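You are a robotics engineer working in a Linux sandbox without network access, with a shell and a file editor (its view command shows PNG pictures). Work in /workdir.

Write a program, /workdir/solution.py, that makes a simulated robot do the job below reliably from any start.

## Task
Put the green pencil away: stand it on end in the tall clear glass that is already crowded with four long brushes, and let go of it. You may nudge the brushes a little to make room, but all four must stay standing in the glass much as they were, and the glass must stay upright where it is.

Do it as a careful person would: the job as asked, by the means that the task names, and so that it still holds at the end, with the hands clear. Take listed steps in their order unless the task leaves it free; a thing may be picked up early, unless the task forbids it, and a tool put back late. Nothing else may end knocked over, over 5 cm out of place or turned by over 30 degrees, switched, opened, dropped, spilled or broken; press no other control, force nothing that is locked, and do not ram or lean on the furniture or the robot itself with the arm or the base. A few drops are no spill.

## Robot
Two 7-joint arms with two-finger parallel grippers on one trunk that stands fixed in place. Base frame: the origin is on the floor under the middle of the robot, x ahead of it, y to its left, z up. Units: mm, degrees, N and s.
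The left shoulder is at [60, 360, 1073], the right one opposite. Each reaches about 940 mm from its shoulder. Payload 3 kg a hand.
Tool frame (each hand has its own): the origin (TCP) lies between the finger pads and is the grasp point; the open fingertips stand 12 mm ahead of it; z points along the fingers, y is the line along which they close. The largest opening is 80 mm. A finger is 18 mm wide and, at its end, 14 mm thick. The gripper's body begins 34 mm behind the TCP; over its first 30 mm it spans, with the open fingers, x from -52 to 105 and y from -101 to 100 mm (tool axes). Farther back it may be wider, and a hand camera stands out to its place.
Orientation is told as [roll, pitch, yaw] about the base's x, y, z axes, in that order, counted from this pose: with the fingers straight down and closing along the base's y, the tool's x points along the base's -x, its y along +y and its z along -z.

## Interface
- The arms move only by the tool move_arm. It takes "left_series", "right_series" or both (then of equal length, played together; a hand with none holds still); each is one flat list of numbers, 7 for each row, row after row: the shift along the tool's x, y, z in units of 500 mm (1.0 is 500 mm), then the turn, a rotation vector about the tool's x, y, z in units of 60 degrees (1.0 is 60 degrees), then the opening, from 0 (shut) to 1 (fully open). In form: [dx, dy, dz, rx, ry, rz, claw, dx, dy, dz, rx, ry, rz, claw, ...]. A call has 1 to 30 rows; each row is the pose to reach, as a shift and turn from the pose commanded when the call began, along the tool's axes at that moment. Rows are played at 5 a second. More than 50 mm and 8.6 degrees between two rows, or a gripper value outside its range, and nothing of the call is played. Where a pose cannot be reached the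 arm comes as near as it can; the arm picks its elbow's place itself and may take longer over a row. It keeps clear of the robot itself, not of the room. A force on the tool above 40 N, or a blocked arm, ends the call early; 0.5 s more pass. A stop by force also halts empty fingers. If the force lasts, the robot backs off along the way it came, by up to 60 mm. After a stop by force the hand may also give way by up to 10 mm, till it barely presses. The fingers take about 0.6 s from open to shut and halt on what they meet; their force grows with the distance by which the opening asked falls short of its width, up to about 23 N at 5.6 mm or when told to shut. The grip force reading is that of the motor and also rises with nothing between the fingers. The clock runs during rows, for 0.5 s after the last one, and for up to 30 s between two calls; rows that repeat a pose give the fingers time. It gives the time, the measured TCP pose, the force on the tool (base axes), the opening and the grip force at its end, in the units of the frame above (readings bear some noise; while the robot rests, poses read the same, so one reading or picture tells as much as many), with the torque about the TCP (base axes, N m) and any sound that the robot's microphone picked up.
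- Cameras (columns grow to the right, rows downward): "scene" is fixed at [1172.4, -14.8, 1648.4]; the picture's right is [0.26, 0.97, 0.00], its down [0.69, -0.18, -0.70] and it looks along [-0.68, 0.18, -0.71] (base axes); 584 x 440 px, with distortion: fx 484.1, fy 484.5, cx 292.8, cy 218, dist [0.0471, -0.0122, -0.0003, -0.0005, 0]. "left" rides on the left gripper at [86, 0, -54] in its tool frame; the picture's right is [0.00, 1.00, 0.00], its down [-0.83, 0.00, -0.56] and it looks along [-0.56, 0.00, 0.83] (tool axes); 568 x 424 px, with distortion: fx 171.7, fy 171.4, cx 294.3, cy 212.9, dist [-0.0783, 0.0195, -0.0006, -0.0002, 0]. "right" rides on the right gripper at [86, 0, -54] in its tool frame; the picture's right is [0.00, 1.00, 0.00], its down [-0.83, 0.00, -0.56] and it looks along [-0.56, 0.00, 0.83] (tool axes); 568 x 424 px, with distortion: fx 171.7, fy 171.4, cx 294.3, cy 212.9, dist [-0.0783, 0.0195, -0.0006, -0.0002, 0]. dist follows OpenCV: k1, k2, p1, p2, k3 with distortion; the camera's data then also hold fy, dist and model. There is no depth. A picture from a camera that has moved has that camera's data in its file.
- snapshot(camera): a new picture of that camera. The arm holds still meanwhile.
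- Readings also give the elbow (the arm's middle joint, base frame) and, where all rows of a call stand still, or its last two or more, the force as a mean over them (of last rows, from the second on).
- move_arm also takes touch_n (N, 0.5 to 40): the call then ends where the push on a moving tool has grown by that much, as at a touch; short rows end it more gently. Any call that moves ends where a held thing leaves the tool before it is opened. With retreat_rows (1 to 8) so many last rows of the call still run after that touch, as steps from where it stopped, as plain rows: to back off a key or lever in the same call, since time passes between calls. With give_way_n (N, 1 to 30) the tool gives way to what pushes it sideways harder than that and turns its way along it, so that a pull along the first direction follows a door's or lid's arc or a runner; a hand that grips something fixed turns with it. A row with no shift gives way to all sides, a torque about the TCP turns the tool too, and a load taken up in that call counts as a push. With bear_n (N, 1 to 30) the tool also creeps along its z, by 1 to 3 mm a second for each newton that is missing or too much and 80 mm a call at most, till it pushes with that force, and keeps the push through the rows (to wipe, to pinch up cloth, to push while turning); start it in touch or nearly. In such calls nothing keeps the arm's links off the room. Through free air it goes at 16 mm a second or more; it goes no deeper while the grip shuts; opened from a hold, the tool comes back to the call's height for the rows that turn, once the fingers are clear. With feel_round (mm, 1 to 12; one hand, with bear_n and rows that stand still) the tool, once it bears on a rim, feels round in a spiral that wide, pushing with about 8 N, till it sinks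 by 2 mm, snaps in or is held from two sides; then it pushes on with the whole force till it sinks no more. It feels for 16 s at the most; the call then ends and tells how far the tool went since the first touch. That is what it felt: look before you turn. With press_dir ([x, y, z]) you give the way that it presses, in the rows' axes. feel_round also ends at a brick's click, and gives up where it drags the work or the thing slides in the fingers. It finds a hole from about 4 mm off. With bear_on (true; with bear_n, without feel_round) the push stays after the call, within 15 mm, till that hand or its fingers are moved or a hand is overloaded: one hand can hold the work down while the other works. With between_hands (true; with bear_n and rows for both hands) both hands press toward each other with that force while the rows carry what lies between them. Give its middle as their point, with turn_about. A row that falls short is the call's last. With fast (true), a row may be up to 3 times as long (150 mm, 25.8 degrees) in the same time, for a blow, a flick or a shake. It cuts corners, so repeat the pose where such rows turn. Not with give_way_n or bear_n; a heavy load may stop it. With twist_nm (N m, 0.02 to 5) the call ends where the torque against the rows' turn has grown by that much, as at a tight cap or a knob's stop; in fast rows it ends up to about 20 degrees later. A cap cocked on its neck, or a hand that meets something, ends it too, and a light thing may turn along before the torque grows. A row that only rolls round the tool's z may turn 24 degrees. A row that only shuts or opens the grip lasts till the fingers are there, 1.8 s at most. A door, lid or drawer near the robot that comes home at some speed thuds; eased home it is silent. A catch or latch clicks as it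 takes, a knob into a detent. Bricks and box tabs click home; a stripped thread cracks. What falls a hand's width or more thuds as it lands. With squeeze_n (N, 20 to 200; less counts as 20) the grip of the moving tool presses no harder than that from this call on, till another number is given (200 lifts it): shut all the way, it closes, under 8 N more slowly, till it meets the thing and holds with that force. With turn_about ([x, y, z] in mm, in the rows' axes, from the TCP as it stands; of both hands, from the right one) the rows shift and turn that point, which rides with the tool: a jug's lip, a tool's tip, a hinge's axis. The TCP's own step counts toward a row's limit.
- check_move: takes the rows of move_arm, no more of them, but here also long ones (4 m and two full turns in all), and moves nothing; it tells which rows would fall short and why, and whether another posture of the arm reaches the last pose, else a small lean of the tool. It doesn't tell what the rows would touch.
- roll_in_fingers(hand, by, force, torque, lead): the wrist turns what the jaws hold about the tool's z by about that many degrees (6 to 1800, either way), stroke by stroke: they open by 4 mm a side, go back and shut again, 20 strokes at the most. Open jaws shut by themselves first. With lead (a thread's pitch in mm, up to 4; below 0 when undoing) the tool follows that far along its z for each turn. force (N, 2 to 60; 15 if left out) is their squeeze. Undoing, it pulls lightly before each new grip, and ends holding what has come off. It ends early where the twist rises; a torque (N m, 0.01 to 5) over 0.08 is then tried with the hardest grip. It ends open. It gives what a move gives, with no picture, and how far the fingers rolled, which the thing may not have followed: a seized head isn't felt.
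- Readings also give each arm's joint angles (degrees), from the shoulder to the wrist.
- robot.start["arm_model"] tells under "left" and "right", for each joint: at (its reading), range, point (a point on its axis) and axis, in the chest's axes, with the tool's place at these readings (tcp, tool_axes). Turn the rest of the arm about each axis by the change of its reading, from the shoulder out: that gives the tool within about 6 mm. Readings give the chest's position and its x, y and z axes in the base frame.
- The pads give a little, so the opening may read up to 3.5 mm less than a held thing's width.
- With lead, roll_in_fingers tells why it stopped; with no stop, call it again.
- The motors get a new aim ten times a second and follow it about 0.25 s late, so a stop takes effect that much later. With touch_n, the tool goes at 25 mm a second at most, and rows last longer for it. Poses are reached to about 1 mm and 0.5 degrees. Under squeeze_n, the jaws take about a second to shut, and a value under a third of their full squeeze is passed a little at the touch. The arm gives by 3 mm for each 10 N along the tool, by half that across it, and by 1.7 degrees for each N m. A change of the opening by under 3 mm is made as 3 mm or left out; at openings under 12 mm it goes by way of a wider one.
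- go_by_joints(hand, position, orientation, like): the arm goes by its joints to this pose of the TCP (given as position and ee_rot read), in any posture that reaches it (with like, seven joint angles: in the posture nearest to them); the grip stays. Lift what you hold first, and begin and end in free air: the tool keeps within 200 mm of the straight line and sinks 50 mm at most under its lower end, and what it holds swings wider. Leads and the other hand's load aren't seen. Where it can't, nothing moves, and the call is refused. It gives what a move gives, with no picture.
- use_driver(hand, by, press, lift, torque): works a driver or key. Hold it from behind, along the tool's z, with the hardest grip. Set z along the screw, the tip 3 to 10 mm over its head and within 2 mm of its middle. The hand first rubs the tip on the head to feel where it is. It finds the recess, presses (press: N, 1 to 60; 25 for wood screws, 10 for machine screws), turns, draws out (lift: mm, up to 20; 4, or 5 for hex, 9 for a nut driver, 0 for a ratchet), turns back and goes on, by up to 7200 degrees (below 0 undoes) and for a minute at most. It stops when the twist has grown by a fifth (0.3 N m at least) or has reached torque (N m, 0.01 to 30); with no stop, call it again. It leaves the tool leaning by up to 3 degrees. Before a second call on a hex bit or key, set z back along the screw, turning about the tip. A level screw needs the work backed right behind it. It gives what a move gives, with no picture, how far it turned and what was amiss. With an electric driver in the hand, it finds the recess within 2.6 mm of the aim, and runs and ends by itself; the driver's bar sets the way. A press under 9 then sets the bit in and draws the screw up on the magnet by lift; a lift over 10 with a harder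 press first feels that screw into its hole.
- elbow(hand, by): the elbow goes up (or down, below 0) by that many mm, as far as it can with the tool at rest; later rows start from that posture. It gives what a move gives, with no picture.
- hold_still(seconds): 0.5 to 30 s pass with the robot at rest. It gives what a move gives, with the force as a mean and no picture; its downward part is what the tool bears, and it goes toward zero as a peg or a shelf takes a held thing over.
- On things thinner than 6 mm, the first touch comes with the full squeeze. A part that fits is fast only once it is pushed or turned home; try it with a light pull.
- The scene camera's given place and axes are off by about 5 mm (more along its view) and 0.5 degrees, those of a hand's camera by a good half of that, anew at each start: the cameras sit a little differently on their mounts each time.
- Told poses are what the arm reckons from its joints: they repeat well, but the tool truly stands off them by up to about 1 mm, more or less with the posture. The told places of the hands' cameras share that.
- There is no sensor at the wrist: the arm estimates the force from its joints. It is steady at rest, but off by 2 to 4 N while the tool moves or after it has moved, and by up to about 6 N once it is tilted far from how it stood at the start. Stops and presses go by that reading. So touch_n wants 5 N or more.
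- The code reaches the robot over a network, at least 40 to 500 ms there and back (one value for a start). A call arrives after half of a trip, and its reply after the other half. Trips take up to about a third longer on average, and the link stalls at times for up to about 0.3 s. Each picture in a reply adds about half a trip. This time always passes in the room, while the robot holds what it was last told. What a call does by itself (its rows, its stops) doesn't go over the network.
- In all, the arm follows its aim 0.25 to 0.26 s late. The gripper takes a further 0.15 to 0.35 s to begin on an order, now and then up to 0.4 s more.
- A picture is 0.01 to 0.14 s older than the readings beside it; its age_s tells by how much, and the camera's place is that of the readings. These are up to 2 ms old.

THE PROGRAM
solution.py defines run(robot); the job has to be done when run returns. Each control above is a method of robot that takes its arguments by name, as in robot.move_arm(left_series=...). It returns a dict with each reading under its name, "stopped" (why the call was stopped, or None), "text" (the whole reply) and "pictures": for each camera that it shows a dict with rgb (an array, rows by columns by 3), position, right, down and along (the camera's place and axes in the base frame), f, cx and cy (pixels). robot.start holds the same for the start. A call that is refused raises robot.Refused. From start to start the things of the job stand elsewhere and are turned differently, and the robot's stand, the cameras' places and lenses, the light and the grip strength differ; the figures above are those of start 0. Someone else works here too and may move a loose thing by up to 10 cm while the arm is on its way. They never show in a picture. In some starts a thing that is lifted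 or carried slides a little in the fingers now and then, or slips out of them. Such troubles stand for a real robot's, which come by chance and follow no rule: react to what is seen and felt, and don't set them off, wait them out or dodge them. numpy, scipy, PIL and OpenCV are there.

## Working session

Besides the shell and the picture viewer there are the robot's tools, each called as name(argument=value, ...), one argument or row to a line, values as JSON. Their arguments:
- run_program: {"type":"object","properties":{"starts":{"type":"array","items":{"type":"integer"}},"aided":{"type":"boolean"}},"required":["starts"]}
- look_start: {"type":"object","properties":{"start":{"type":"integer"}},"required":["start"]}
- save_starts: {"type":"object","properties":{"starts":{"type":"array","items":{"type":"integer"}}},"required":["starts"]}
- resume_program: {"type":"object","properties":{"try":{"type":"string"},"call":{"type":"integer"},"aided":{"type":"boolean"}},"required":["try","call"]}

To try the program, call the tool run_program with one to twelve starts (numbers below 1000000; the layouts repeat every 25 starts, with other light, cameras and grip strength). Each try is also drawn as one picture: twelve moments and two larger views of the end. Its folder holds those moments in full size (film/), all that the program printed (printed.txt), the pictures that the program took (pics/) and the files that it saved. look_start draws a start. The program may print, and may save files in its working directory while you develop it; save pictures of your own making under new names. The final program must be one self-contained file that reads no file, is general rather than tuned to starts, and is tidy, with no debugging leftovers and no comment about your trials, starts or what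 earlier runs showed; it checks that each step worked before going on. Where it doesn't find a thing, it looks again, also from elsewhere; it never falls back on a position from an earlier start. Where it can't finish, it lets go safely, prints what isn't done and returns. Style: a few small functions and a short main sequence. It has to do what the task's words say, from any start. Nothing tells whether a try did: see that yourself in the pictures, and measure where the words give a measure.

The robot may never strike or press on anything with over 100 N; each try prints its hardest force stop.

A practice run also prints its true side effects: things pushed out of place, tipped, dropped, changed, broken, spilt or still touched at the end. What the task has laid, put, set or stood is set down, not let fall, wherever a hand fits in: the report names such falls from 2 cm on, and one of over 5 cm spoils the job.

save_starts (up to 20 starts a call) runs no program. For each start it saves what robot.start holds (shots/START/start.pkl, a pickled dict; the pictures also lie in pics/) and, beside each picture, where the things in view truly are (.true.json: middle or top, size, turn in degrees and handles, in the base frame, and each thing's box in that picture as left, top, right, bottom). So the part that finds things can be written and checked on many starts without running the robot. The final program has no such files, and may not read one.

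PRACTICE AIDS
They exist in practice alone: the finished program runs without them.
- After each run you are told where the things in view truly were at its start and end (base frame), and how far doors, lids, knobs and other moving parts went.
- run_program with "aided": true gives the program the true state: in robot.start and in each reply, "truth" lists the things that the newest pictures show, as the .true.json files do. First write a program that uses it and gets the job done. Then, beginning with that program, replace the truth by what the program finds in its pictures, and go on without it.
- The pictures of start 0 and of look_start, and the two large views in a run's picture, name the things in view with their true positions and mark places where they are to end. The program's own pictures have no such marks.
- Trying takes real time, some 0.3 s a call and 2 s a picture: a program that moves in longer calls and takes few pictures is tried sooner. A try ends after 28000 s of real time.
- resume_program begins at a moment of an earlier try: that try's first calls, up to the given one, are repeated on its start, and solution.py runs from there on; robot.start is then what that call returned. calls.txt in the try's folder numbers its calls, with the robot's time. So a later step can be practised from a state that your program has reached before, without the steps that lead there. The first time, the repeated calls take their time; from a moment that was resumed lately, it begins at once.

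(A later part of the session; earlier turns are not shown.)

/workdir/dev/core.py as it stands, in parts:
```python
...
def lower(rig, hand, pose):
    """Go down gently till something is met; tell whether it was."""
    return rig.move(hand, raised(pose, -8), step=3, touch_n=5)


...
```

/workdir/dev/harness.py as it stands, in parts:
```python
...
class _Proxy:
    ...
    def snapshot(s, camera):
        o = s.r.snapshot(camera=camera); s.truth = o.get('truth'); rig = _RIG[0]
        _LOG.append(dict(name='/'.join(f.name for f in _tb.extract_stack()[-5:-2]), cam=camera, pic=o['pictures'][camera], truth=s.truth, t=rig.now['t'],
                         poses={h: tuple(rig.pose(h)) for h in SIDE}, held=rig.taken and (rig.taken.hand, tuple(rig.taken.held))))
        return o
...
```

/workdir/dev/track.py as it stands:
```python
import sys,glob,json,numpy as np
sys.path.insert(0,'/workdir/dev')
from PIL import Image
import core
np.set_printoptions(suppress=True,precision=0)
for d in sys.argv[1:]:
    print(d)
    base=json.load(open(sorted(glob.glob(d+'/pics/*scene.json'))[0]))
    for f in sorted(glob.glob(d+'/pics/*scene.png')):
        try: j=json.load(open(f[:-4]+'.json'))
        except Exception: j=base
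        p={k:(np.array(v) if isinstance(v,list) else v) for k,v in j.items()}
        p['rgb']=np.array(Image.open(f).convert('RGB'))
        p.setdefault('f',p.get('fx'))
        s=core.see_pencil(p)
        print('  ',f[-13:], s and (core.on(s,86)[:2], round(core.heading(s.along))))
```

run_program(
  starts=[437,438,439,440,441,442,443,444,445,446,447,448],
)

```text
start 437: the program ran to its end; ended at 181 s after 111 calls; force stops 0; side effects: none; picture: runs/045_start437/film.png
truly, at the start (base frame, mm): pencil middle [740.0, -20.0, 804.0], turned -9.0 degrees; tall glass middle [782.0, -84.0, 875.0], turned -2.0 degrees; art brush middle [802.0, -78.0, 926.0], turned 16.0 degrees; art brush middle [796.0, -68.0, 926.0], turned 48.0 degrees; art brush middle [780.0, -62.0, 926.0], turned 96.0 degrees; art brush middle [769.0, -69.0, 924.0], turned 92.0 degrees
truly, at the end (base frame, mm): pencil middle [786.0, -103.0, 900.0], turned 103.0 degrees; tall glass middle [782.0, -84.0, 875.0], turned -2.0 degrees; art brush middle [802.0, -78.0, 926.0], turned 16.0 degrees; art brush middle [796.0, -68.0, 926.0], turned 48.0 degrees; art brush middle [780.0, -62.0, 926.0], turned 96.0 degrees; art brush middle [769.0, -69.0, 924.0], turned 92.0 degrees
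truly, parts that move: engraver emergency stop slides from 0 (shut) to 6 (open) mm: 0 at the start, 0 to 0 on the way, 0 at the end
Done: the pencil stands in the glass, and the brushes are as they were.

start 438: the program ran to its end; ended at 180 s after 70 calls; force stops 0; side effects: none; picture: runs/045_start438/film.png
truly, at the start (base frame, mm): pencil middle [779.0, 81.0, 804.0], turned -48.0 degrees; tall glass middle [741.0, 231.0, 875.0], turned 65.0 degrees; art brush middle [744.0, 252.0, 926.0], turned 84.0 degrees; art brush middle [732.0, 250.0, 926.0], turned 115.0 degrees; art brush middle [720.0, 237.0, 926.0], turned 163.0 degrees; art brush middle [722.0, 225.0, 924.0], turned 160.0 degrees
truly, at the end (base frame, mm): pencil middle [755.0, 220.0, 899.0], turned 136.0 degrees; tall glass middle [741.0, 231.0, 875.0], turned 65.0 degrees; art brush middle [744.0, 252.0, 926.0], turned 84.0 degrees; art brush middle [732.0, 250.0, 926.0], turned 115.0 degrees; art brush middle [720.0, 237.0, 926.0], turned 163.0 degrees; art brush middle [722.0, 225.0, 924.0], turned 160.0 degrees
truly, parts that move: engraver emergency stop slides from 0 (shut) to 6 (open) mm: 0 at the start, 0 to 0 on the way, 0 at the end
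Done: the pencil stands in the glass, and the brushes are as they were.

start 439: the program ran to its end; ended at 108 s after 42 calls; force stops 0; side effects: none; picture: runs/045_start439/film.png
truly, at the start (base frame, mm): pencil middle [818.0, 177.0, 804.0], turned 71.0 degrees; tall glass middle [684.0, 270.0, 875.0], turned -140.0 degrees; art brush middle [673.0, 252.0, 926.0], turned -121.0 degrees; art brush middle [684.0, 248.0, 926.0], turned -90.0 degrees; art brush middle [700.0, 255.0, 926.0], turned -42.0 degrees; art brush middle [704.0, 268.0, 924.0], turned -45.0 degrees
truly, at the end (base frame, mm): pencil middle [680.0, 286.0, 899.0], turned -111.0 degrees; tall glass middle [684.0, 270.0, 875.0], turned -140.0 degrees; art brush middle [673.0, 252.0, 926.0], turned -121.0 degrees; art brush middle [684.0, 248.0, 926.0], turned -90.0 degrees; art brush middle [700.0, 255.0, 926.0], turned -42.0 degrees; art brush middle [704.0, 267.0, 924.0], turned -45.0 degrees
truly, parts that move: engraver emergency stop slides from 0 (shut) to 6 (open) mm: 0 at the start, 0 to 0 on the way, 0 at the end
Done: the pencil stands in the glass, and the brushes are as they were.

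start 440: the program ran to its end; ended at 219 s after 86 calls; force stops 0; side effects: none; picture: runs/045_start440/film.png
truly, at the start (base frame, mm): pencil middle [802.0, 44.0, 804.0], turned 36.0 degrees; tall glass middle [881.0, 269.0, 875.0], turned -123.0 degrees; art brush middle [876.0, 249.0, 926.0], turned -104.0 degrees; art brush middle [888.0, 248.0, 926.0], turned -73.0 degrees; art brush middle [901.0, 260.0, 926.0], turned -25.0 degrees; art brush middle [901.0, 272.0, 924.0], turned -28.0 degrees; eraser middle [750.0, -113.0, 806.0], turned -90.0 degrees
truly, at the end (base frame, mm): pencil middle [864.0, 275.0, 899.0], turned -45.0 degrees; tall glass middle [881.0, 269.0, 875.0], turned -123.0 degrees; art brush middle [876.0, 249.0, 926.0], turned -104.0 degrees; art brush middle [888.0, 248.0, 926.0], turned -73.0 degrees; art brush middle [901.0, 260.0, 926.0], turned -25.0 degrees; art brush middle [901.0, 272.0, 924.0], turned -28.0 degrees
truly, parts that move: engraver emergency stop slides from 0 (shut) to 6 (open) mm: 0 at the start, 0 to 0 on the way, 0 at the end; engraver hood turns from 0 (shut) to 135 (open) degrees: -0 at the start, -0 to -0 on the way, -0 at the end
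Trying again: the fingers did not shut on the pencil
Trying again: the pencil has slipped out of the fingers
Done: the pencil stands in the glass, and the brushes are as they were.

start 441: the program ran to its end; ended at 230 s after 91 calls; force stops 0; side effects: none; picture: runs/045_start441/film.png
truly, at the start (base frame, mm): pencil middle [795.0, -154.0, 804.0], turned 92.0 degrees; tall glass middle [891.0, -44.0, 875.0], turned -173.0 degrees; art brush middle [872.0, -53.0, 926.0], turned -154.0 degrees; art brush middle [879.0, -62.0, 926.0], turned -123.0 degrees; art brush middle [897.0, -65.0, 926.0], turned -75.0 degrees; art brush middle [906.0, -57.0, 924.0], turned -78.0 degrees
truly, at the end (base frame, mm): pencil middle [878.0, -31.0, 899.0], turned -26.0 degrees; tall glass middle [891.0, -44.0, 875.0], turned -173.0 degrees; art brush middle [872.0, -53.0, 926.0], turned -154.0 degrees; art brush middle [879.0, -62.0, 926.0], turned -123.0 degrees; art brush middle [897.0, -65.0, 926.0], turned -75.0 degrees; art brush middle [906.0, -57.0, 924.0], turned -78.0 degrees
Trying again: the fingers did not shut on the pencil
Done: the pencil stands in the glass, and the brushes are as they were.

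start 442: the program ran to its end; ended at 227 s after 92 calls; force stops 0; side effects: none; picture: runs/045_start442/film.png
truly, at the start (base frame, mm): pencil middle [726.0, -37.0, 804.0], turned 79.0 degrees; tall glass middle [933.0, 221.0, 875.0], turned -109.0 degrees; art brush middle [932.0, 200.0, 926.0], turned -91.0 degrees; art brush middle [944.0, 202.0, 926.0], turned -60.0 degrees; art brush middle [955.0, 217.0, 926.0], turned -12.0 degrees; art brush middle [951.0, 229.0, 924.0], turned -15.0 degrees
truly, at the end (base frame, mm): pencil middle [914.0, 226.0, 900.0], turned -23.0 degrees; tall glass middle [933.0, 221.0, 875.0], turned -109.0 degrees; art brush middle [932.0, 200.0, 926.0], turned -91.0 degrees; art brush middle [944.0, 202.0, 926.0], turned -60.0 degrees; art brush middle [955.0, 217.0, 926.0], turned -12.0 degrees; art brush middle [951.0, 229.0, 924.0], turned -15.0 degrees
truly, parts that move: engraver emergency stop slides from 0 (shut) to 6 (open) mm: 0 at the start, 0 to 0 on the way, 0 at the end; engraver hood turns from 0 (shut) to 135 (open) degrees: -0 at the start, -0 to -0 on the way, -0 at the end; engraver park button slides from 0 (shut) to 3 (open) mm: -0 at the start, -0 to -0 on the way, -0 at the end; engraver start button slides from 0 (shut) to 3 (open) mm: -0 at the start, -0 to -0 on the way, -0 at the end; right work clamp turns from 0 (shut) to 90 (open) degrees: 90 at the start, 90 to 90 on the way, 90 at the end
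Trying again: something is in the way of the hand
Done: the pencil stands in the glass, and the brushes are as they were.

start 443: the program ran to its end; ended at 111 s after 44 calls; force stops 0; side effects: none; picture: runs/045_start443/film.png
truly, at the start (base frame, mm): pencil middle [697.0, -104.0, 804.0], turned -113.0 degrees; tall glass middle [741.0, 278.0, 875.0], turned -55.0 degrees; art brush middle [758.0, 265.0, 926.0], turned -36.0 degrees; art brush middle [763.0, 276.0, 926.0], turned -5.0 degrees; art brush middle [757.0, 293.0, 926.0], turned 43.0 degrees; art brush middle [745.0, 297.0, 924.0], turned 40.0 degrees; eraser middle [800.0, -118.0, 806.0], turned -90.0 degrees
truly, at the end (base frame, mm): pencil middle [733.0, 261.0, 900.0], turned 59.0 degrees; tall glass middle [741.0, 278.0, 875.0], turned -55.0 degrees; art brush middle [758.0, 265.0, 926.0], turned -36.0 degrees; art brush middle [763.0, 276.0, 926.0], turned -5.0 degrees; art brush middle [757.0, 293.0, 926.0], turned 43.0 degrees; art brush middle [745.0, 297.0, 924.0], turned 40.0 degrees
Done: the pencil stands in the glass, and the brushes are as they were.

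start 444: the program ran to its end; ended at 234 s after 94 calls; force stops 0; side effects: none; picture: runs/045_start444/film.png
truly, at the start (base frame, mm): pencil middle [719.0, -295.0, 804.0], turned -135.0 degrees; tall glass middle [738.0, -170.0, 875.0], turned -130.0 degrees; art brush middle [730.0, -190.0, 926.0], turned -112.0 degrees; art brush middle [742.0, -191.0, 926.0], turned -80.0 degrees; art brush middle [757.0, -182.0, 926.0], turned -32.0 degrees; art brush middle [758.0, -169.0, 924.0], turned -35.0 degrees
truly, at the end (base frame, mm): pencil middle [726.0, -160.0, 899.0], turned -72.0 degrees; tall glass middle [738.0, -170.0, 875.0], turned -130.0 degrees; art brush middle [730.0, -190.0, 926.0], turned -112.0 degrees; art brush middle [742.0, -191.0, 926.0], turned -80.0 degrees; art brush middle [757.0, -182.0, 926.0], turned -32.0 degrees; art brush middle [758.0, -169.0, 924.0], turned -35.0 degrees
Trying again: the fingers did not shut on the pencil
Done: the pencil stands in the glass, and the brushes are as they were.

start 445: the program ran to its end; ended at 374 s after 139 calls; force stops 0; side effects: none; picture: runs/045_start445/film.png
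truly, at the start (base frame, mm): pencil middle [674.0, -125.0, 804.0], turned 62.0 degrees; tall glass middle [769.0, 325.0, 875.0], turned -69.0 degrees; art brush middle [782.0, 309.0, 926.0], turned -51.0 degrees; art brush middle [789.0, 318.0, 926.0], turned -20.0 degrees; art brush middle [788.0, 336.0, 926.0], turned 28.0 degrees; art brush middle [778.0, 343.0, 924.0], turned 25.0 degrees
truly, at the end (base frame, mm): pencil middle [759.0, 308.0, 900.0], turned 68.0 degrees; tall glass middle [769.0, 325.0, 875.0], turned -69.0 degrees; art brush middle [782.0, 309.0, 926.0], turned -51.0 degrees; art brush middle [789.0, 318.0, 926.0], turned -20.0 degrees; art brush middle [788.0, 336.0, 926.0], turned 28.0 degrees; art brush middle [778.0, 343.0, 924.0], turned 25.0 degrees
truly, parts that move: engraver emergency stop slides from 0 (shut) to 6 (open) mm: 0 at the start, 0 to 0 on the way, 0 at the end; engraver hood turns from 0 (shut) to 135 (open) degrees: -0 at the start, -0 to -0 on the way, -0 at the end
Trying again: the fingers did not shut on the pencil
Trying again: the pencil has slipped out of the fingers
Trying again: the pencil has slipped out of the fingers
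Done: the pencil stands in the glass, and the brushes are as they were.

start 446: the program ran to its end; ended at 256 s after 98 calls; force stops 0; side effects: none; picture: runs/045_start446/film.png
truly, at the start (base frame, mm): pencil middle [922.0, -112.0, 804.0], turned 15.0 degrees; tall glass middle [894.0, 66.0, 875.0], turned -80.0 degrees; art brush middle [904.0, 47.0, 926.0], turned -62.0 degrees; art brush middle [913.0, 55.0, 926.0], turned -30.0 degrees; art brush middle [915.0, 73.0, 926.0], turned 17.0 degrees; art brush middle [906.0, 82.0, 924.0], turned 14.0 degrees
truly, at the end (base frame, mm): pencil middle [875.0, 60.0, 900.0], turned 29.0 degrees; tall glass middle [894.0, 66.0, 875.0], turned -80.0 degrees; art brush middle [904.0, 47.0, 926.0], turned -62.0 degrees; art brush middle [913.0, 55.0, 926.0], turned -31.0 degrees; art brush middle [915.0, 72.0, 926.0], turned 17.0 degrees; art brush middle [906.0, 82.0, 924.0], turned 14.0 degrees
Trying again: the fingers did not shut on the pencil
Done: the pencil stands in the glass, and the brushes are as they were.

start 447: the program ran to its end; ended at 187 s after 73 calls; force stops 0; side effects: none; picture: runs/045_start447/film.png
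truly, at the start (base frame, mm): pencil middle [826.0, -114.0, 804.0], turned 78.0 degrees; tall glass middle [774.0, 191.0, 875.0], turned 123.0 degrees; art brush middle [758.0, 204.0, 926.0], turned 141.0 degrees; art brush middle [753.0, 194.0, 926.0], turned 172.0 degrees; art brush middle [757.0, 177.0, 926.0], turned -140.0 degrees; art brush middle [769.0, 172.0, 924.0], turned -143.0 degrees
truly, at the end (base frame, mm): pencil middle [786.0, 202.0, 899.0], turned -143.0 degrees; tall glass middle [774.0, 191.0, 875.0], turned 123.0 degrees; art brush middle [758.0, 204.0, 926.0], turned 141.0 degrees; art brush middle [753.0, 194.0, 926.0], turned 172.0 degrees; art brush middle [757.0, 177.0, 926.0], turned -140.0 degrees; art brush middle [769.0, 172.0, 924.0], turned -143.0 degrees; eraser middle [750.0, -359.0, 806.0], turned -90.0 degrees
truly, parts that move: engraver emergency stop slides from 0 (shut) to 6 (open) mm: 0 at the start, 0 to 0 on the way, 0 at the end; engraver hood turns from 0 (shut) to 135 (open) degrees: -0 at the start, -0 to -0 on the way, -0 at the end
Done: the pencil stands in the glass, and the brushes are as they were.

start 448: the program ran to its end; ended at 318 s after 127 calls; force stops 0; side effects: none; picture: runs/045_start448/film.png
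truly, at the start (base frame, mm): pencil middle [798.0, -63.0, 804.0], turned -6.0 degrees; tall glass middle [801.0, 46.0, 875.0], turned -57.0 degrees; art brush middle [817.0, 33.0, 926.0], turned -39.0 degrees; art brush middle [822.0, 43.0, 926.0], turned -7.0 degrees; art brush middle [818.0, 60.0, 926.0], turned 41.0 degrees; art brush middle [806.0, 65.0, 924.0], turned 37.0 degrees
truly, at the end (base frame, mm): pencil middle [782.0, 47.0, 899.0], turned -14.0 degrees; tall glass middle [801.0, 46.0, 875.0], turned -57.0 degrees; art brush middle [817.0, 33.0, 926.0], turned -39.0 degrees; art brush middle [822.0, 43.0, 926.0], turned -7.0 degrees; art brush middle [818.0, 60.0, 926.0], turned 41.0 degrees; art brush middle [806.0, 65.0, 924.0], turned 37.0 degrees
Trying again: the fingers did not shut on the pencil
Done: the pencil stands in the glass, and the brushes are as they were.
```

run_program(
  starts=[449,450,451,452,453,454,455],
)

```text
start 449: the program ran to its end; ended at 472 s after 164 calls; force stops 0; side effects: none; picture: runs/046_start449/film.png
truly, at the start (base frame, mm): pencil middle [821.0, -124.0, 804.0], turned -26.0 degrees; tall glass middle [791.0, 50.0, 875.0], turned -109.0 degrees; art brush middle [791.0, 29.0, 926.0], turned -90.0 degrees; art brush middle [802.0, 31.0, 926.0], turned -59.0 degrees; art brush middle [813.0, 46.0, 926.0], turned -11.0 degrees; art brush middle [809.0, 58.0, 924.0], turned -14.0 degrees
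truly, at the end (base frame, mm): pencil middle [772.0, 46.0, 900.0], turned -1.0 degrees; tall glass middle [791.0, 50.0, 875.0], turned -109.0 degrees; art brush middle [791.0, 29.0, 926.0], turned -90.0 degrees; art brush middle [802.0, 31.0, 926.0], turned -59.0 degrees; art brush middle [813.0, 46.0, 926.0], turned -11.0 degrees; art brush middle [809.0, 58.0, 924.0], turned -14.0 degrees
truly, parts that move: engraver hood turns from 0 (shut) to 135 (open) degrees: -0 at the start, -0 to -0 on the way, -0 at the end; engraver emergency stop slides from 0 (shut) to 6 (open) mm: 0 at the start, 0 to 0 on the way, 0 at the end
Trying again: the pencil has slipped out of the fingers
Done: the pencil stands in the glass, and the brushes are as they were.

start 450: the program ran to its end; ended at 729 s after 264 calls; force stops 1, the hardest at 40 N; side effects: none; picture: runs/046_start450/film.png
truly, at the start (base frame, mm): pencil middle [631.0, -140.0, 804.0], turned -101.0 degrees; tall glass middle [641.0, 468.0, 875.0], turned -169.0 degrees; art brush middle [623.0, 458.0, 926.0], turned -151.0 degrees; art brush middle [631.0, 449.0, 926.0], turned -119.0 degrees; art brush middle [648.0, 447.0, 926.0], turned -71.0 degrees; art brush middle [657.0, 456.0, 924.0], turned -75.0 degrees; eraser middle [750.0, -83.0, 806.0], turned -90.0 degrees
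truly, at the end (base frame, mm): pencil middle [641.0, 487.0, 899.0], turned -104.0 degrees; tall glass middle [641.0, 468.0, 875.0], turned -169.0 degrees; art brush middle [623.0, 458.0, 926.0], turned -151.0 degrees; art brush middle [631.0, 449.0, 926.0], turned -119.0 degrees; art brush middle [648.0, 447.0, 926.0], turned -71.0 degrees; art brush middle [657.0, 456.0, 924.0], turned -75.0 degrees
truly, parts that move: engraver emergency stop slides from 0 (shut) to 6 (open) mm: 0 at the start, 0 to 0 on the way, 0 at the end; engraver hood turns from 0 (shut) to 135 (open) degrees: -0 at the start, -0 to -0 on the way, -0 at the end; engraver park button slides from 0 (shut) to 3 (open) mm: -0 at the start, -0 to -0 on the way, -0 at the end; engraver start button slides from 0 (shut) to 3 (open) mm: -0 at the start, -0 to -0 on the way, -0 at the end
Trying again: the pencil has slipped out of the fingers
Trying again: the pencil has slipped out of the fingers
Trying again: the pencil has slipped out of the fingers
Trying again: the pencil has slipped out of the fingers
Trying again: the pencil has slipped out of the fingers
Trying again: the pencil has slipped out of the fingers
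Trying again: the pencil has slipped out of the fingers
Trying again: stopped in row 8 (left hand): the force on the tool passed its limit at 40 N (the readings are from after the stop); the commanded pose is now the measured one
Done: the pencil stands in the glass, and the brushes are as they were.

start 451: the program ran to its end; ended at 268 s after 113 calls; force stops 0; side effects: none; picture: runs/046_start451/film.png
truly, at the start (base frame, mm): pencil middle [801.0, -37.0, 804.0], turned 116.0 degrees; tall glass middle [737.0, 202.0, 875.0], turned -31.0 degrees; art brush middle [757.0, 197.0, 926.0], turned -13.0 degrees; art brush middle [758.0, 209.0, 926.0], turned 18.0 degrees; art brush middle [746.0, 222.0, 926.0], turned 66.0 degrees; art brush middle [733.0, 221.0, 924.0], turned 63.0 degrees
truly, at the end (base frame, mm): pencil middle [731.0, 185.0, 899.0], turned 47.0 degrees; tall glass middle [737.0, 202.0, 875.0], turned -31.0 degrees; art brush middle [757.0, 197.0, 926.0], turned -13.0 degrees; art brush middle [758.0, 209.0, 926.0], turned 18.0 degrees; art brush middle [746.0, 222.0, 926.0], turned 66.0 degrees; art brush middle [733.0, 221.0, 924.0], turned 63.0 degrees
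Done: the pencil stands in the glass, and the brushes are as they were.

start 452: the program ran to its end; ended at 356 s after 132 calls; force stops 0; side effects: none; picture: runs/046_start452/film.png
truly, at the start (base frame, mm): pencil middle [811.0, -169.0, 804.0], turned -84.0 degrees; tall glass middle [770.0, 231.0, 875.0], turned -22.0 degrees; art brush middle [791.0, 230.0, 926.0], turned -3.0 degrees; art brush middle [789.0, 241.0, 926.0], turned 28.0 degrees; art brush middle [775.0, 252.0, 926.0], turned 76.0 degrees; art brush middle [763.0, 250.0, 924.0], turned 73.0 degrees
truly, at the end (base frame, mm): pencil middle [769.0, 212.0, 899.0], turned 71.0 degrees; tall glass middle [770.0, 231.0, 875.0], turned -22.0 degrees; art brush middle [791.0, 230.0, 926.0], turned -3.0 degrees; art brush middle [789.0, 241.0, 926.0], turned 28.0 degrees; art brush middle [775.0, 252.0, 926.0], turned 76.0 degrees; art brush middle [763.0, 250.0, 924.0], turned 73.0 degrees; eraser middle [729.0, -300.0, 806.0], turned -90.0 degrees
truly, parts that move: engraver emergency stop slides from 0 (shut) to 6 (open) mm: 0 at the start, 0 to 0 on the way, 0 at the end; engraver hood turns from 0 (shut) to 135 (open) degrees: -0 at the start, -0 to -0 on the way, -0 at the end
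Trying again: the fingers did not shut on the pencil
Done: the pencil stands in the glass, and the brushes are as they were.

start 453: the program ran to its end; ended at 242 s after 91 calls; force stops 0; side effects: none; picture: runs/046_start453/film.png
truly, at the start (base frame, mm): pencil middle [758.0, -169.0, 804.0], turned -56.0 degrees; tall glass middle [758.0, 225.0, 875.0], turned -80.0 degrees; art brush middle [768.0, 206.0, 926.0], turned -62.0 degrees; art brush middle [777.0, 214.0, 926.0], turned -30.0 degrees; art brush middle [779.0, 232.0, 926.0], turned 18.0 degrees; art brush middle [770.0, 241.0, 924.0], turned 14.0 degrees
truly, at the end (base frame, mm): pencil middle [742.0, 218.0, 899.0], turned 19.0 degrees; tall glass middle [758.0, 225.0, 875.0], turned -80.0 degrees; art brush middle [768.0, 206.0, 926.0], turned -62.0 degrees; art brush middle [777.0, 214.0, 926.0], turned -30.0 degrees; art brush middle [779.0, 232.0, 926.0], turned 18.0 degrees; art brush middle [770.0, 241.0, 924.0], turned 14.0 degrees
truly, parts that move: engraver emergency stop slides from 0 (shut) to 6 (open) mm: 0 at the start, 0 to 0 on the way, 0 at the end
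Trying again: the fingers did not shut on the pencil
Done: the pencil stands in the glass, and the brushes are as they were.

start 454: the program ran to its end; ended at 391 s after 186 calls; force stops 0; side effects: none; picture: runs/046_start454/film.png
truly, at the start (base frame, mm): pencil middle [766.0, -39.0, 804.0], turned -124.0 degrees; tall glass middle [772.0, 92.0, 875.0], turned 114.0 degrees; art brush middle [758.0, 108.0, 926.0], turned 133.0 degrees; art brush middle [751.0, 98.0, 926.0], turned 164.0 degrees; art brush middle [753.0, 80.0, 926.0], turned -148.0 degrees; art brush middle [764.0, 74.0, 924.0], turned -151.0 degrees
truly, at the end (base frame, mm): pencil middle [784.0, 101.0, 899.0], turned -139.0 degrees; tall glass middle [772.0, 92.0, 875.0], turned 114.0 degrees; art brush middle [758.0, 108.0, 926.0], turned 133.0 degrees; art brush middle [751.0, 98.0, 926.0], turned 164.0 degrees; art brush middle [753.0, 80.0, 926.0], turned -148.0 degrees; art brush middle [764.0, 74.0, 924.0], turned -151.0 degrees
truly, parts that move: engraver emergency stop slides from 0 (shut) to 6 (open) mm: 0 at the start, 0 to 0 on the way, 0 at the end
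Trying again: the fingers did not shut on the pencil
Done: the pencil stands in the glass, and the brushes are as they were.

start 455: the program ran to its end; ended at 220 s after 104 calls; force stops 0; side effects: none; picture: runs/046_start455/film.png
truly, at the start (base frame, mm): pencil middle [698.0, 35.0, 804.0], turned 155.0 degrees; tall glass middle [762.0, -93.0, 875.0], turned 46.0 degrees; art brush middle [771.0, -74.0, 926.0], turned 64.0 degrees; art brush middle [760.0, -72.0, 926.0], turned 96.0 degrees; art brush middle [744.0, -80.0, 926.0], turned 144.0 degrees; art brush middle [742.0, -93.0, 924.0], turned 140.0 degrees
truly, at the end (base frame, mm): pencil middle [762.0, -113.0, 900.0], turned 97.0 degrees; tall glass middle [762.0, -93.0, 875.0], turned 46.0 degrees; art brush middle [771.0, -74.0, 926.0], turned 64.0 degrees; art brush middle [760.0, -71.0, 926.0], turned 96.0 degrees; art brush middle [745.0, -80.0, 926.0], turned 141.0 degrees; art brush middle [742.0, -91.0, 925.0], turned 132.0 degrees
truly, parts that move: engraver emergency stop slides from 0 (shut) to 6 (open) mm: 0 at the start, 0 to 0 on the way, 0 at the end
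Done: the pencil stands in the glass, and the brushes are as they were.
```

run_program(
  starts=[456,457,458,459,460,461],
)

```text
start 456: the program ran to its end; ended at 473 s after 190 calls; force stops 0; side effects: none; picture: runs/047_start456/film.png
truly, at the start (base frame, mm): pencil middle [780.0, -80.0, 804.0], turned -141.0 degrees; tall glass middle [784.0, 171.0, 875.0], turned -89.0 degrees; art brush middle [791.0, 151.0, 926.0], turned -71.0 degrees; art brush middle [801.0, 157.0, 926.0], turned -40.0 degrees; art brush middle [806.0, 174.0, 926.0], turned 8.0 degrees; art brush middle [798.0, 185.0, 924.0], turned 5.0 degrees; eraser middle [800.0, -206.0, 806.0], turned -90.0 degrees
truly, at the end (base frame, mm): pencil middle [766.0, 165.0, 900.0], turned -2.0 degrees; tall glass middle [784.0, 171.0, 875.0], turned -89.0 degrees; art brush middle [791.0, 151.0, 926.0], turned -71.0 degrees; art brush middle [801.0, 157.0, 926.0], turned -40.0 degrees; art brush middle [806.0, 174.0, 926.0], turned 8.0 degrees; art brush middle [798.0, 185.0, 924.0], turned 5.0 degrees
truly, parts that move: engraver emergency stop slides from 0 (shut) to 6 (open) mm: 0 at the start, 0 to 0 on the way, 0 at the end; engraver hood turns from 0 (shut) to 135 (open) degrees: -0 at the start, -0 to -0 on the way, -0 at the end; engraver park button slides from 0 (shut) to 3 (open) mm: -0 at the start, -0 to -0 on the way, -0 at the end; engraver start button slides from 0 (shut) to 3 (open) mm: -0 at the start, -0 to -0 on the way, -0 at the end
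Trying again: the pencil has slipped out of the fingers
Trying again: the pencil has slipped out of the fingers
Done: the pencil stands in the glass, and the brushes are as they were.

start 457: the program ran to its end; ended at 540 s after 187 calls; force stops 0; side effects: none; picture: runs/047_start457/film.png
truly, at the start (base frame, mm): pencil middle [779.0, 29.0, 804.0], turned -61.0 degrees; tall glass middle [859.0, 238.0, 875.0], turned -94.0 degrees; art brush middle [864.0, 217.0, 926.0], turned -76.0 degrees; art brush middle [875.0, 223.0, 926.0], turned -44.0 degrees; art brush middle [881.0, 239.0, 926.0], turned 4.0 degrees; art brush middle [875.0, 250.0, 924.0], turned 1.0 degrees
truly, at the end (base frame, mm): pencil middle [856.0, 250.0, 898.0], turned -111.0 degrees; tall glass middle [859.0, 238.0, 875.0], turned -94.0 degrees; art brush middle [864.0, 217.0, 926.0], turned -75.0 degrees; art brush middle [875.0, 223.0, 926.0], turned -44.0 degrees; art brush middle [881.0, 239.0, 926.0], turned 4.0 degrees; art brush middle [875.0, 250.0, 924.0], turned 1.0 degrees
truly, parts that move: engraver emergency stop slides from 0 (shut) to 6 (open) mm: 0 at the start, 0 to 0 on the way, 0 at the end; engraver hood turns from 0 (shut) to 135 (open) degrees: -0 at the start, -0 to -0 on the way, -0 at the end
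Trying again: the pencil has slipped out of the fingers
Trying again: the pencil has slipped out of the fingers
Trying again: the pencil has slipped out of the fingers
Trying again: the pencil has slipped out of the fingers
Trying again: the pencil has slipped out of the fingers
Done: the pencil stands in the glass, and the brushes are as they were.

start 458: the program ran to its end; ended at 237 s after 93 calls; force stops 0; side effects: none; picture: runs/047_start458/film.png
truly, at the start (base frame, mm): pencil middle [668.0, -166.0, 804.0], turned 131.0 degrees; tall glass middle [810.0, 282.0, 875.0], turned 36.0 degrees; art brush middle [822.0, 299.0, 926.0], turned 54.0 degrees; art brush middle [811.0, 304.0, 926.0], turned 86.0 degrees; art brush middle [795.0, 298.0, 926.0], turned 134.0 degrees; art brush middle [790.0, 286.0, 924.0], turned 131.0 degrees
truly, at the end (base frame, mm): pencil middle [828.0, 276.0, 900.0], turned 159.0 degrees; tall glass middle [810.0, 282.0, 875.0], turned 36.0 degrees; art brush middle [822.0, 299.0, 926.0], turned 54.0 degrees; art brush middle [811.0, 304.0, 926.0], turned 86.0 degrees; art brush middle [795.0, 298.0, 926.0], turned 134.0 degrees; art brush middle [790.0, 286.0, 924.0], turned 130.0 degrees
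truly, parts that move: engraver emergency stop slides from 0 (shut) to 6 (open) mm: 0 at the start, 0 to 0 on the way, 0 at the end; engraver hood turns from 0 (shut) to 135 (open) degrees: -0 at the start, -0 to -0 on the way, -0 at the end; engraver park button slides from 0 (shut) to 3 (open) mm: -0 at the start, -0 to -0 on the way, -0 at the end; right work clamp turns from 0 (shut) to 90 (open) degrees: 90 at the start, 90 to 90 on the way, 90 at the end
Trying again: the fingers did not shut on the pencil
Done: the pencil stands in the glass, and the brushes are as they were.

start 459: the program ran to its end; ended at 295 s after 115 calls; force stops 0; side effects: none; picture: runs/047_start459/film.png
truly, at the start (base frame, mm): pencil middle [791.0, -58.0, 804.0], turned -89.0 degrees; tall glass middle [707.0, -29.0, 875.0], turned 51.0 degrees; art brush middle [715.0, -10.0, 926.0], turned 69.0 degrees; art brush middle [703.0, -8.0, 926.0], turned 100.0 degrees; art brush middle [688.0, -18.0, 926.0], turned 148.0 degrees; art brush middle [687.0, -30.0, 924.0], turned 145.0 degrees
truly, at the end (base frame, mm): pencil middle [712.0, -44.0, 899.0], turned 80.0 degrees; tall glass middle [707.0, -29.0, 875.0], turned 51.0 degrees; art brush middle [715.0, -10.0, 926.0], turned 69.0 degrees; art brush middle [703.0, -8.0, 926.0], turned 100.0 degrees; art brush middle [688.0, -18.0, 926.0], turned 148.0 degrees; art brush middle [687.0, -30.0, 924.0], turned 145.0 degrees
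Trying again: the pencil has slipped out of the fingers
Trying again: the pencil has slipped out of the fingers
Trying again: the pencil has slipped out of the fingers
Done: the pencil stands in the glass, and the brushes are as they were.

start 460: the program ran to its end; ended at 252 s after 96 calls; force stops 0; side effects: none; picture: runs/047_start460/film.png
truly, at the start (base frame, mm): pencil middle [745.0, -168.0, 804.0], turned 118.0 degrees; tall glass middle [808.0, 255.0, 875.0], turned -105.0 degrees; art brush middle [809.0, 234.0, 926.0], turned -87.0 degrees; art brush middle [820.0, 237.0, 926.0], turned -56.0 degrees; art brush middle [830.0, 252.0, 926.0], turned -8.0 degrees; art brush middle [826.0, 264.0, 924.0], turned -11.0 degrees
truly, at the end (base frame, mm): pencil middle [793.0, 245.0, 899.0], turned 49.0 degrees; tall glass middle [808.0, 255.0, 875.0], turned -105.0 degrees; art brush middle [809.0, 234.0, 926.0], turned -87.0 degrees; art brush middle [820.0, 237.0, 926.0], turned -56.0 degrees; art brush middle [830.0, 252.0, 926.0], turned -8.0 degrees; art brush middle [826.0, 264.0, 924.0], turned -11.0 degrees
truly, parts that move: engraver emergency stop slides from 0 (shut) to 6 (open) mm: 0 at the start, 0 to 0 on the way, 0 at the end; engraver park button slides from 0 (shut) to 3 (open) mm: -0 at the start, -0 to -0 on the way, -0 at the end
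Trying again: the fingers did not shut on the pencil
Done: the pencil stands in the glass, and the brushes are as they were.

start 461: the program ran to its end; ended at 107 s after 43 calls; force stops 0; side effects: none; picture: runs/047_start461/film.png
truly, at the start (base frame, mm): pencil middle [774.0, -62.0, 804.0], turned 50.0 degrees; tall glass middle [697.0, 195.0, 875.0], turned -106.0 degrees; art brush middle [698.0, 174.0, 926.0], turned -88.0 degrees; art brush middle [709.0, 177.0, 926.0], turned -56.0 degrees; art brush middle [719.0, 192.0, 926.0], turned -8.0 degrees; art brush middle [715.0, 204.0, 924.0], turned -11.0 degrees; eraser middle [750.0, -298.0, 806.0], turned -90.0 degrees
truly, at the end (base frame, mm): pencil middle [679.0, 195.0, 899.0], turned -18.0 degrees; tall glass middle [697.0, 195.0, 875.0], turned -106.0 degrees; art brush middle [698.0, 174.0, 926.0], turned -88.0 degrees; art brush middle [709.0, 177.0, 926.0], turned -56.0 degrees; art brush middle [719.0, 192.0, 926.0], turned -8.0 degrees; art brush middle [715.0, 204.0, 924.0], turned -12.0 degrees
truly, parts that move: engraver emergency stop slides from 0 (shut) to 6 (open) mm: 0 at the start, 0 to 0 on the way, 0 at the end
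Done: the pencil stands in the glass, and the brushes are as they were.
```

```bash
cd /workdir; cp solution.py dev/final_v11.py; awk '{d=$2-p; p=$2; printf "%s %s %s(%.1f); ", $1,$2,substr($4,1,5),d}' runs/046_start450/calls.txt | cut -c3000-7500; echo; python dev/track.py runs/046_start450
```

```text
; 144 403.6 snaps(0.2); 145 408.4 move_(4.8); 146 408.5 snaps(0.1); 147 412.9 move_(4.4); 148 413.1 snaps(0.2); 149 417.5 move_(4.4); 150 417.7 snaps(0.2); 151 422.4 go_by(4.7); 152 426.7 move_(4.3); 153 426.9 snaps(0.2); 154 431.3 move_(4.4); 155 431.5 snaps(0.2); 156 436.6 move_(5.1); 157 436.8 snaps(0.2); 158 441.7 go_by(4.9); 159 442.6 check(0.9); 160 446.0 move_(3.4); 161 458.7 move_(12.7); 162 461.2 move_(2.5); 163 463.4 move_(2.2); 164 465.1 move_(1.7); 165 468.1 move_(3.0); 166 472.1 go_by(4.0); 167 472.4 snaps(0.3); 168 477.1 move_(4.7); 169 477.3 snaps(0.2); 170 481.7 move_(4.4); 171 481.8 snaps(0.1); 172 486.2 move_(4.4); 173 486.4 snaps(0.2); 174 491.2 move_(4.8); 175 491.4 snaps(0.2); 176 496.6 move_(5.2); 177 496.8 snaps(0.2); 178 501.3 move_(4.5); 179 501.5 snaps(0.2); 180 507.2 go_by(5.7); 181 509.4 check(2.2); 182 509.8 check(0.4); 183 510.0 check(0.2); 184 513.6 move_(3.6); 185 527.1 move_(13.5); 186 529.6 move_(2.5); 187 531.7 move_(2.1); 188 532.8 move_(1.1); 189 535.5 move_(2.7); 190 537.7 move_(2.2); 191 537.8 check(0.1); 192 540.7 move_(2.9); 193 543.0 move_(2.3); 194 545.1 move_(2.1); 195 547.6 move_(2.5); 196 550.7 go_by(3.1); 197 550.9 snaps(0.2); 198 555.7 move_(4.8); 199 555.8 snaps(0.1); 200 560.2 move_(4.4); 201 560.4 snaps(0.2); 202 564.7 move_(4.3); 203 564.9 snaps(0.2); 204 569.0 move_(4.1); 205 569.2 snaps(0.2); 206 573.5 move_(4.3); 207 573.7 snaps(0.2); 208 578.1 move_(4.4); 209 578.3 snaps(0.2); 210 584.0 go_by(5.7); 211 586.1 check(2.1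); 212 586.5 check(0.4); 213 586.7 check(0.2); 214 589.6 move_(2.9); 215 602.5 move_(12.9); 216 604.9 move_(2.4); 217 606.9 move_(2.0); 218 608.0 move_(1.1); 219 610.6 move_(2.6); 220 613.2 move_(2.6); 221 615.3 move_(2.1); 222 617.8 move_(2.5); 223 620.1 go_by(2.3); 224 620.3 snaps(0.2); 225 625.1 move_(4.8); 226 625.3 snaps(0.2); 227 629.6 move_(4.3); 228 629.8 snaps(0.2); 229 634.1 move_(4.3); 230 634.4 snaps(0.3); 231 637.3 move_(2.9); 232 637.5 snaps(0.2); 233 641.9 move_(4.4); 234 642.1 snaps(0.2); 235 646.4 move_(4.3); 236 646.6 snaps(0.2); 237 652.2 go_by(5.6); 238 653.1 check(0.9); 239 657.0 move_(3.9); 240 669.7 move_(12.7); 241 672.1 move_(2.4); 242 674.2 move_(2.1); 243 676.0 move_(1.8); 244 679.0 move_(3.0); 245 681.3 move_(2.3); 246 681.5 snaps(0.2); 247 682.8 move_(1.3); 248 684.7 go_by(1.9); 249 684.9 snaps(0.2); 250 689.7 move_(4.8); 251 696.6 move_(6.9); 252 698.7 move_(2.1); 253 700.6 move_(1.9); 254 702.3 move_(1.7); 255 704.4 move_(2.1); 256 707.9 go_by(3.5); 257 708.1 snaps(0.2); 258 712.8 move_(4.7); 259 713.0 snaps(0.2); 260 717.4 move_(4.4); 261 717.6 snaps(0.2); 262 721.9 move_(4.3); 263 722.1 snaps(0.2); 264 728.4 go_by(6.3); 

runs/046_start450
   000_scene.png (array([ 627., -133.]), -101)
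   003_scene.png (array([ 627., -133.]), -101)
   034_scene.png (array([648., -73.]), -84)
   064_scene.png (array([741., -10.]), 6)
   093_scene.png (array([739., -11.]), 6)
   121_scene.png (array([702., -16.]), 21)
   147_scene.png (array([693., -19.]), 21)
   173_scene.png (array([691., -20.]), 21)
   198_scene.png (array([722.,  14.]), 70)
   230_scene.png (array([723.,  13.]), 70)
   259_scene.png (array([748., 305.]), 75)
   285_scene.png None
   293_scene.png None
```

View /workdir/runs/046_start450/film.png

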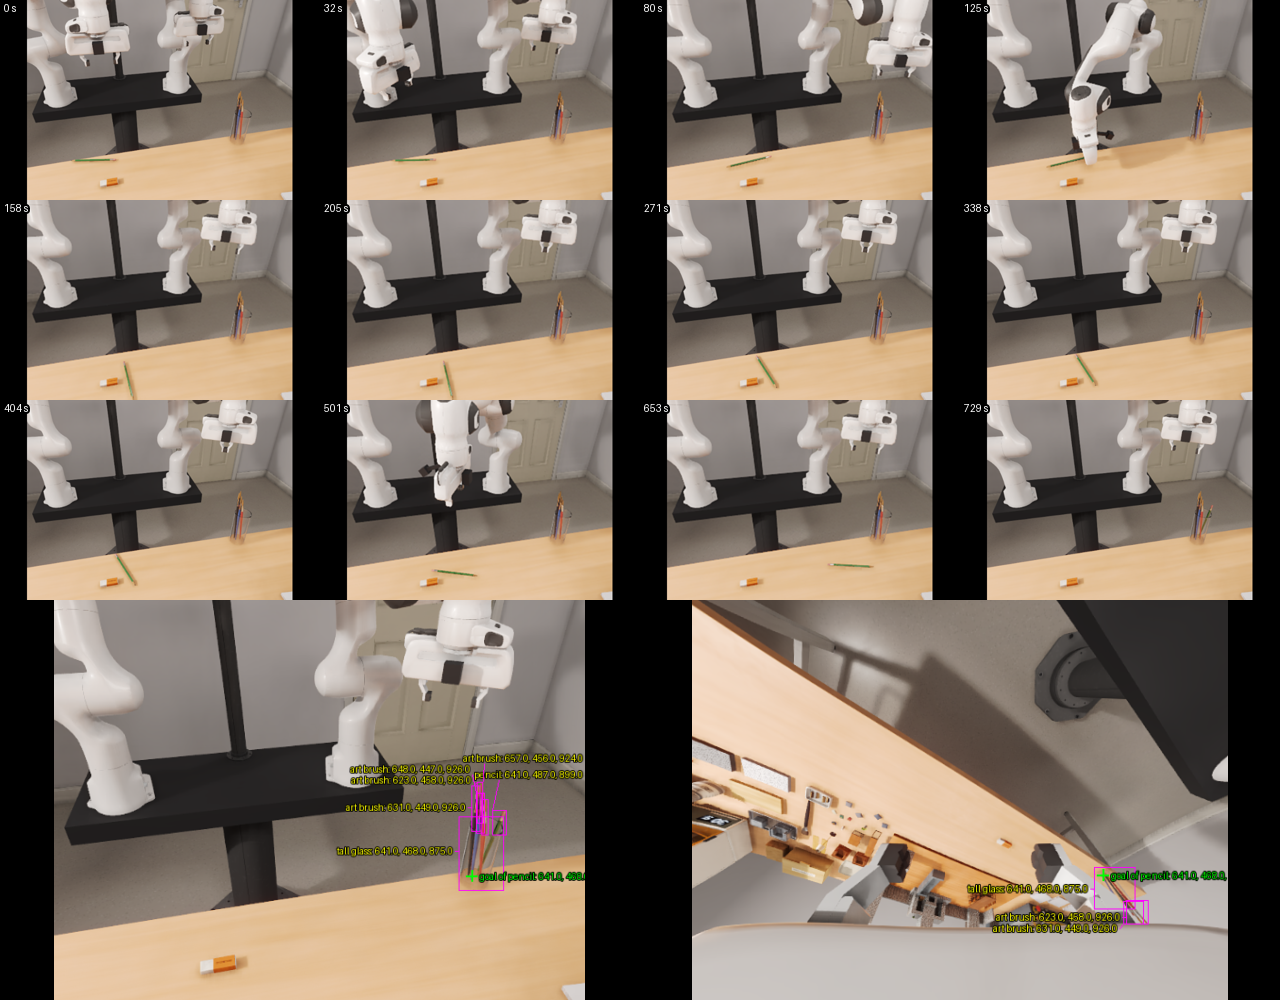

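```bash
cd /workdir; cat > solution.py <<'E'
import pickle
def run(robot):
    print(robot.start['stopped'])
    print(robot.start['text'][:700])
    print([t for t in robot.start.get('truth') or [] if t['name'] in ('pencil','eraser')])
    robot.snapshot(camera='scene'); robot.snapshot(camera='left')
E
```

```text
(no output)
```

resume_program(
  try="046_start450",
  call=190,
  aided=true,
)

```text
start 450: the program ran to its end; ended at 538 s after 2 calls; force stops 1, the hardest at 40 N; side effects: pencil is still touched; picture: runs/048_start450/film.png
truly, at the start (base frame, mm): pencil middle [631.0, -140.0, 804.0], turned -101.0 degrees; tall glass middle [641.0, 468.0, 875.0], turned -169.0 degrees; art brush middle [623.0, 458.0, 926.0], turned -151.0 degrees; art brush middle [631.0, 449.0, 926.0], turned -119.0 degrees; art brush middle [648.0, 447.0, 926.0], turned -71.0 degrees; art brush middle [657.0, 456.0, 924.0], turned -75.0 degrees; eraser middle [750.0, -83.0, 806.0], turned -90.0 degrees
truly, at the end (base frame, mm): pencil middle [725.0, 299.0, 804.0], turned 75.0 degrees; tall glass middle [641.0, 468.0, 875.0], turned -169.0 degrees; art brush middle [623.0, 458.0, 926.0], turned -151.0 degrees; art brush middle [631.0, 449.0, 926.0], turned -119.0 degrees; art brush middle [648.0, 447.0, 926.0], turned -71.0 degrees; art brush middle [657.0, 456.0, 924.0], turned -75.0 degrees; foam board blank middle [970.0, 400.0, 805.0], turned -104.0 degrees; engraver emergency stop middle [1030.0, 425.0, 842.0], slid to 0.0 (shut 0.0, open 6.0); foam board blank middle [955.0, 545.0, 805.0], turned -94.0 degrees; eraser middle [750.0, -83.0, 806.0], turned -90.0 degrees; miniature dining chair middle [1091.0, 134.0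, 835.0], turned 91.0 degrees; miniature dining chair middle [1090.0, 57.0, 835.0], turned -90.0 degrees
truly, parts that move: engraver emergency stop slides from 0 (shut) to 6 (open) mm: 0 at the start, 0 to 0 on the way, 0 at the end
stopped in row 8 (left hand): the force on the tool passed its limit at 40 N (the readings are from after the stop); the commanded pose is now the measured one
t: 537.7
left_position: [725.0, 299.7, 812.3]
left_ee_rot: [0.0, -0.1, -105.2]
left_contact_force: [-0.2, 1.2, 0.6]
left_wrist_torque: [-0.16, 0.12, -0.02]
left_opening: 5.5
left_finger_force: 29.0
left_joint angles: [-1.7, 41.0, 7.6, 98.9, -7.4, 40.6, -95.5]
left_elbow: [328.9, 356.9, 1258.1]
right_position: [499.9, -419.8, 1170.2]
right_ee_rot: [-0.2, -0.1, 35.1]
right_contact_force: [-0.5, -0.2, -1.9]
right_wrist_torque: [0.01, -0.04, -0.03]
right_opening: 80.1
right_finger_force: 0.1
right_joint angles: [0.1, -21.3, -6.7, 126.3, -2.6, 74.7, -40.5]
right_elbow: [20.8, -370.0, 1396.8]
left joints allow a turn about the tool's z of: [140.0, -250.0]
chest position: [0.0, -0.0, 1072.9]
chest 
[{'name': 'pencil', 'centre': [725.0, 299.0, 804.0], 'size': [172.0, 8.0, 8.0], 'yaw': 75.0, 'tilt': 39, 'foot_top_z': [798.0, 809.0]}, {'name': 'eraser', 'centre': [750.0, -83.0, 806.0], 'size': [62.0, 22.0, 12.0], 'yaw': -90.0, 'tilt': 0, 'foot_top_z': [800.0, 812.0]}]
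```

```bash
cd /workdir; cp dev/final_v11.py solution.py; md5sum solution.py; ls runs | tail -1; ls runs/$(ls runs | tail -1)/pics
```

```text
a85c9660227c338b411ebbbf75c2c766  solution.py
048_start450
230_scene.json
230_scene.png
231_left.json
231_left.png
```

View /workdir/runs/048_start450/pics/230_scene.png

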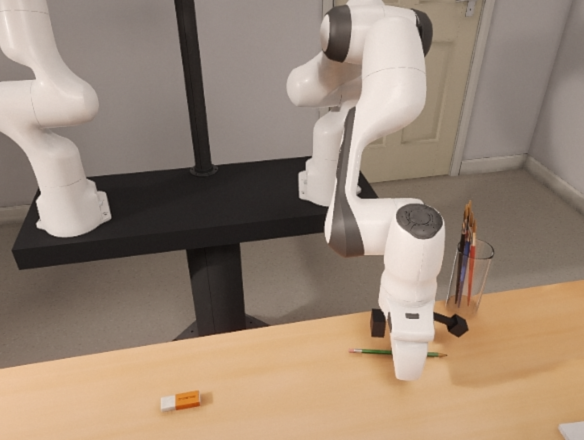

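```bash
cd /workdir; sed -i 's/return rig.move(hand, raised(pose, -8), step=3, touch_n=5)/return rig.move(hand, raised(pose, -8), step=2, touch_n=5)/' dev/core.py; cp dev/core.py dev/core_v12.py; cp dev/core.py solution.py; diff dev/final_v11.py solution.py; md5sum solution.py
```

```text
652c652
<     return rig.move(hand, raised(pose, -8), step=3, touch_n=5)
---
>     return rig.move(hand, raised(pose, -8), step=2, touch_n=5)
af938027213c1421a2b8f2dc3c3bd6d6  solution.py
```

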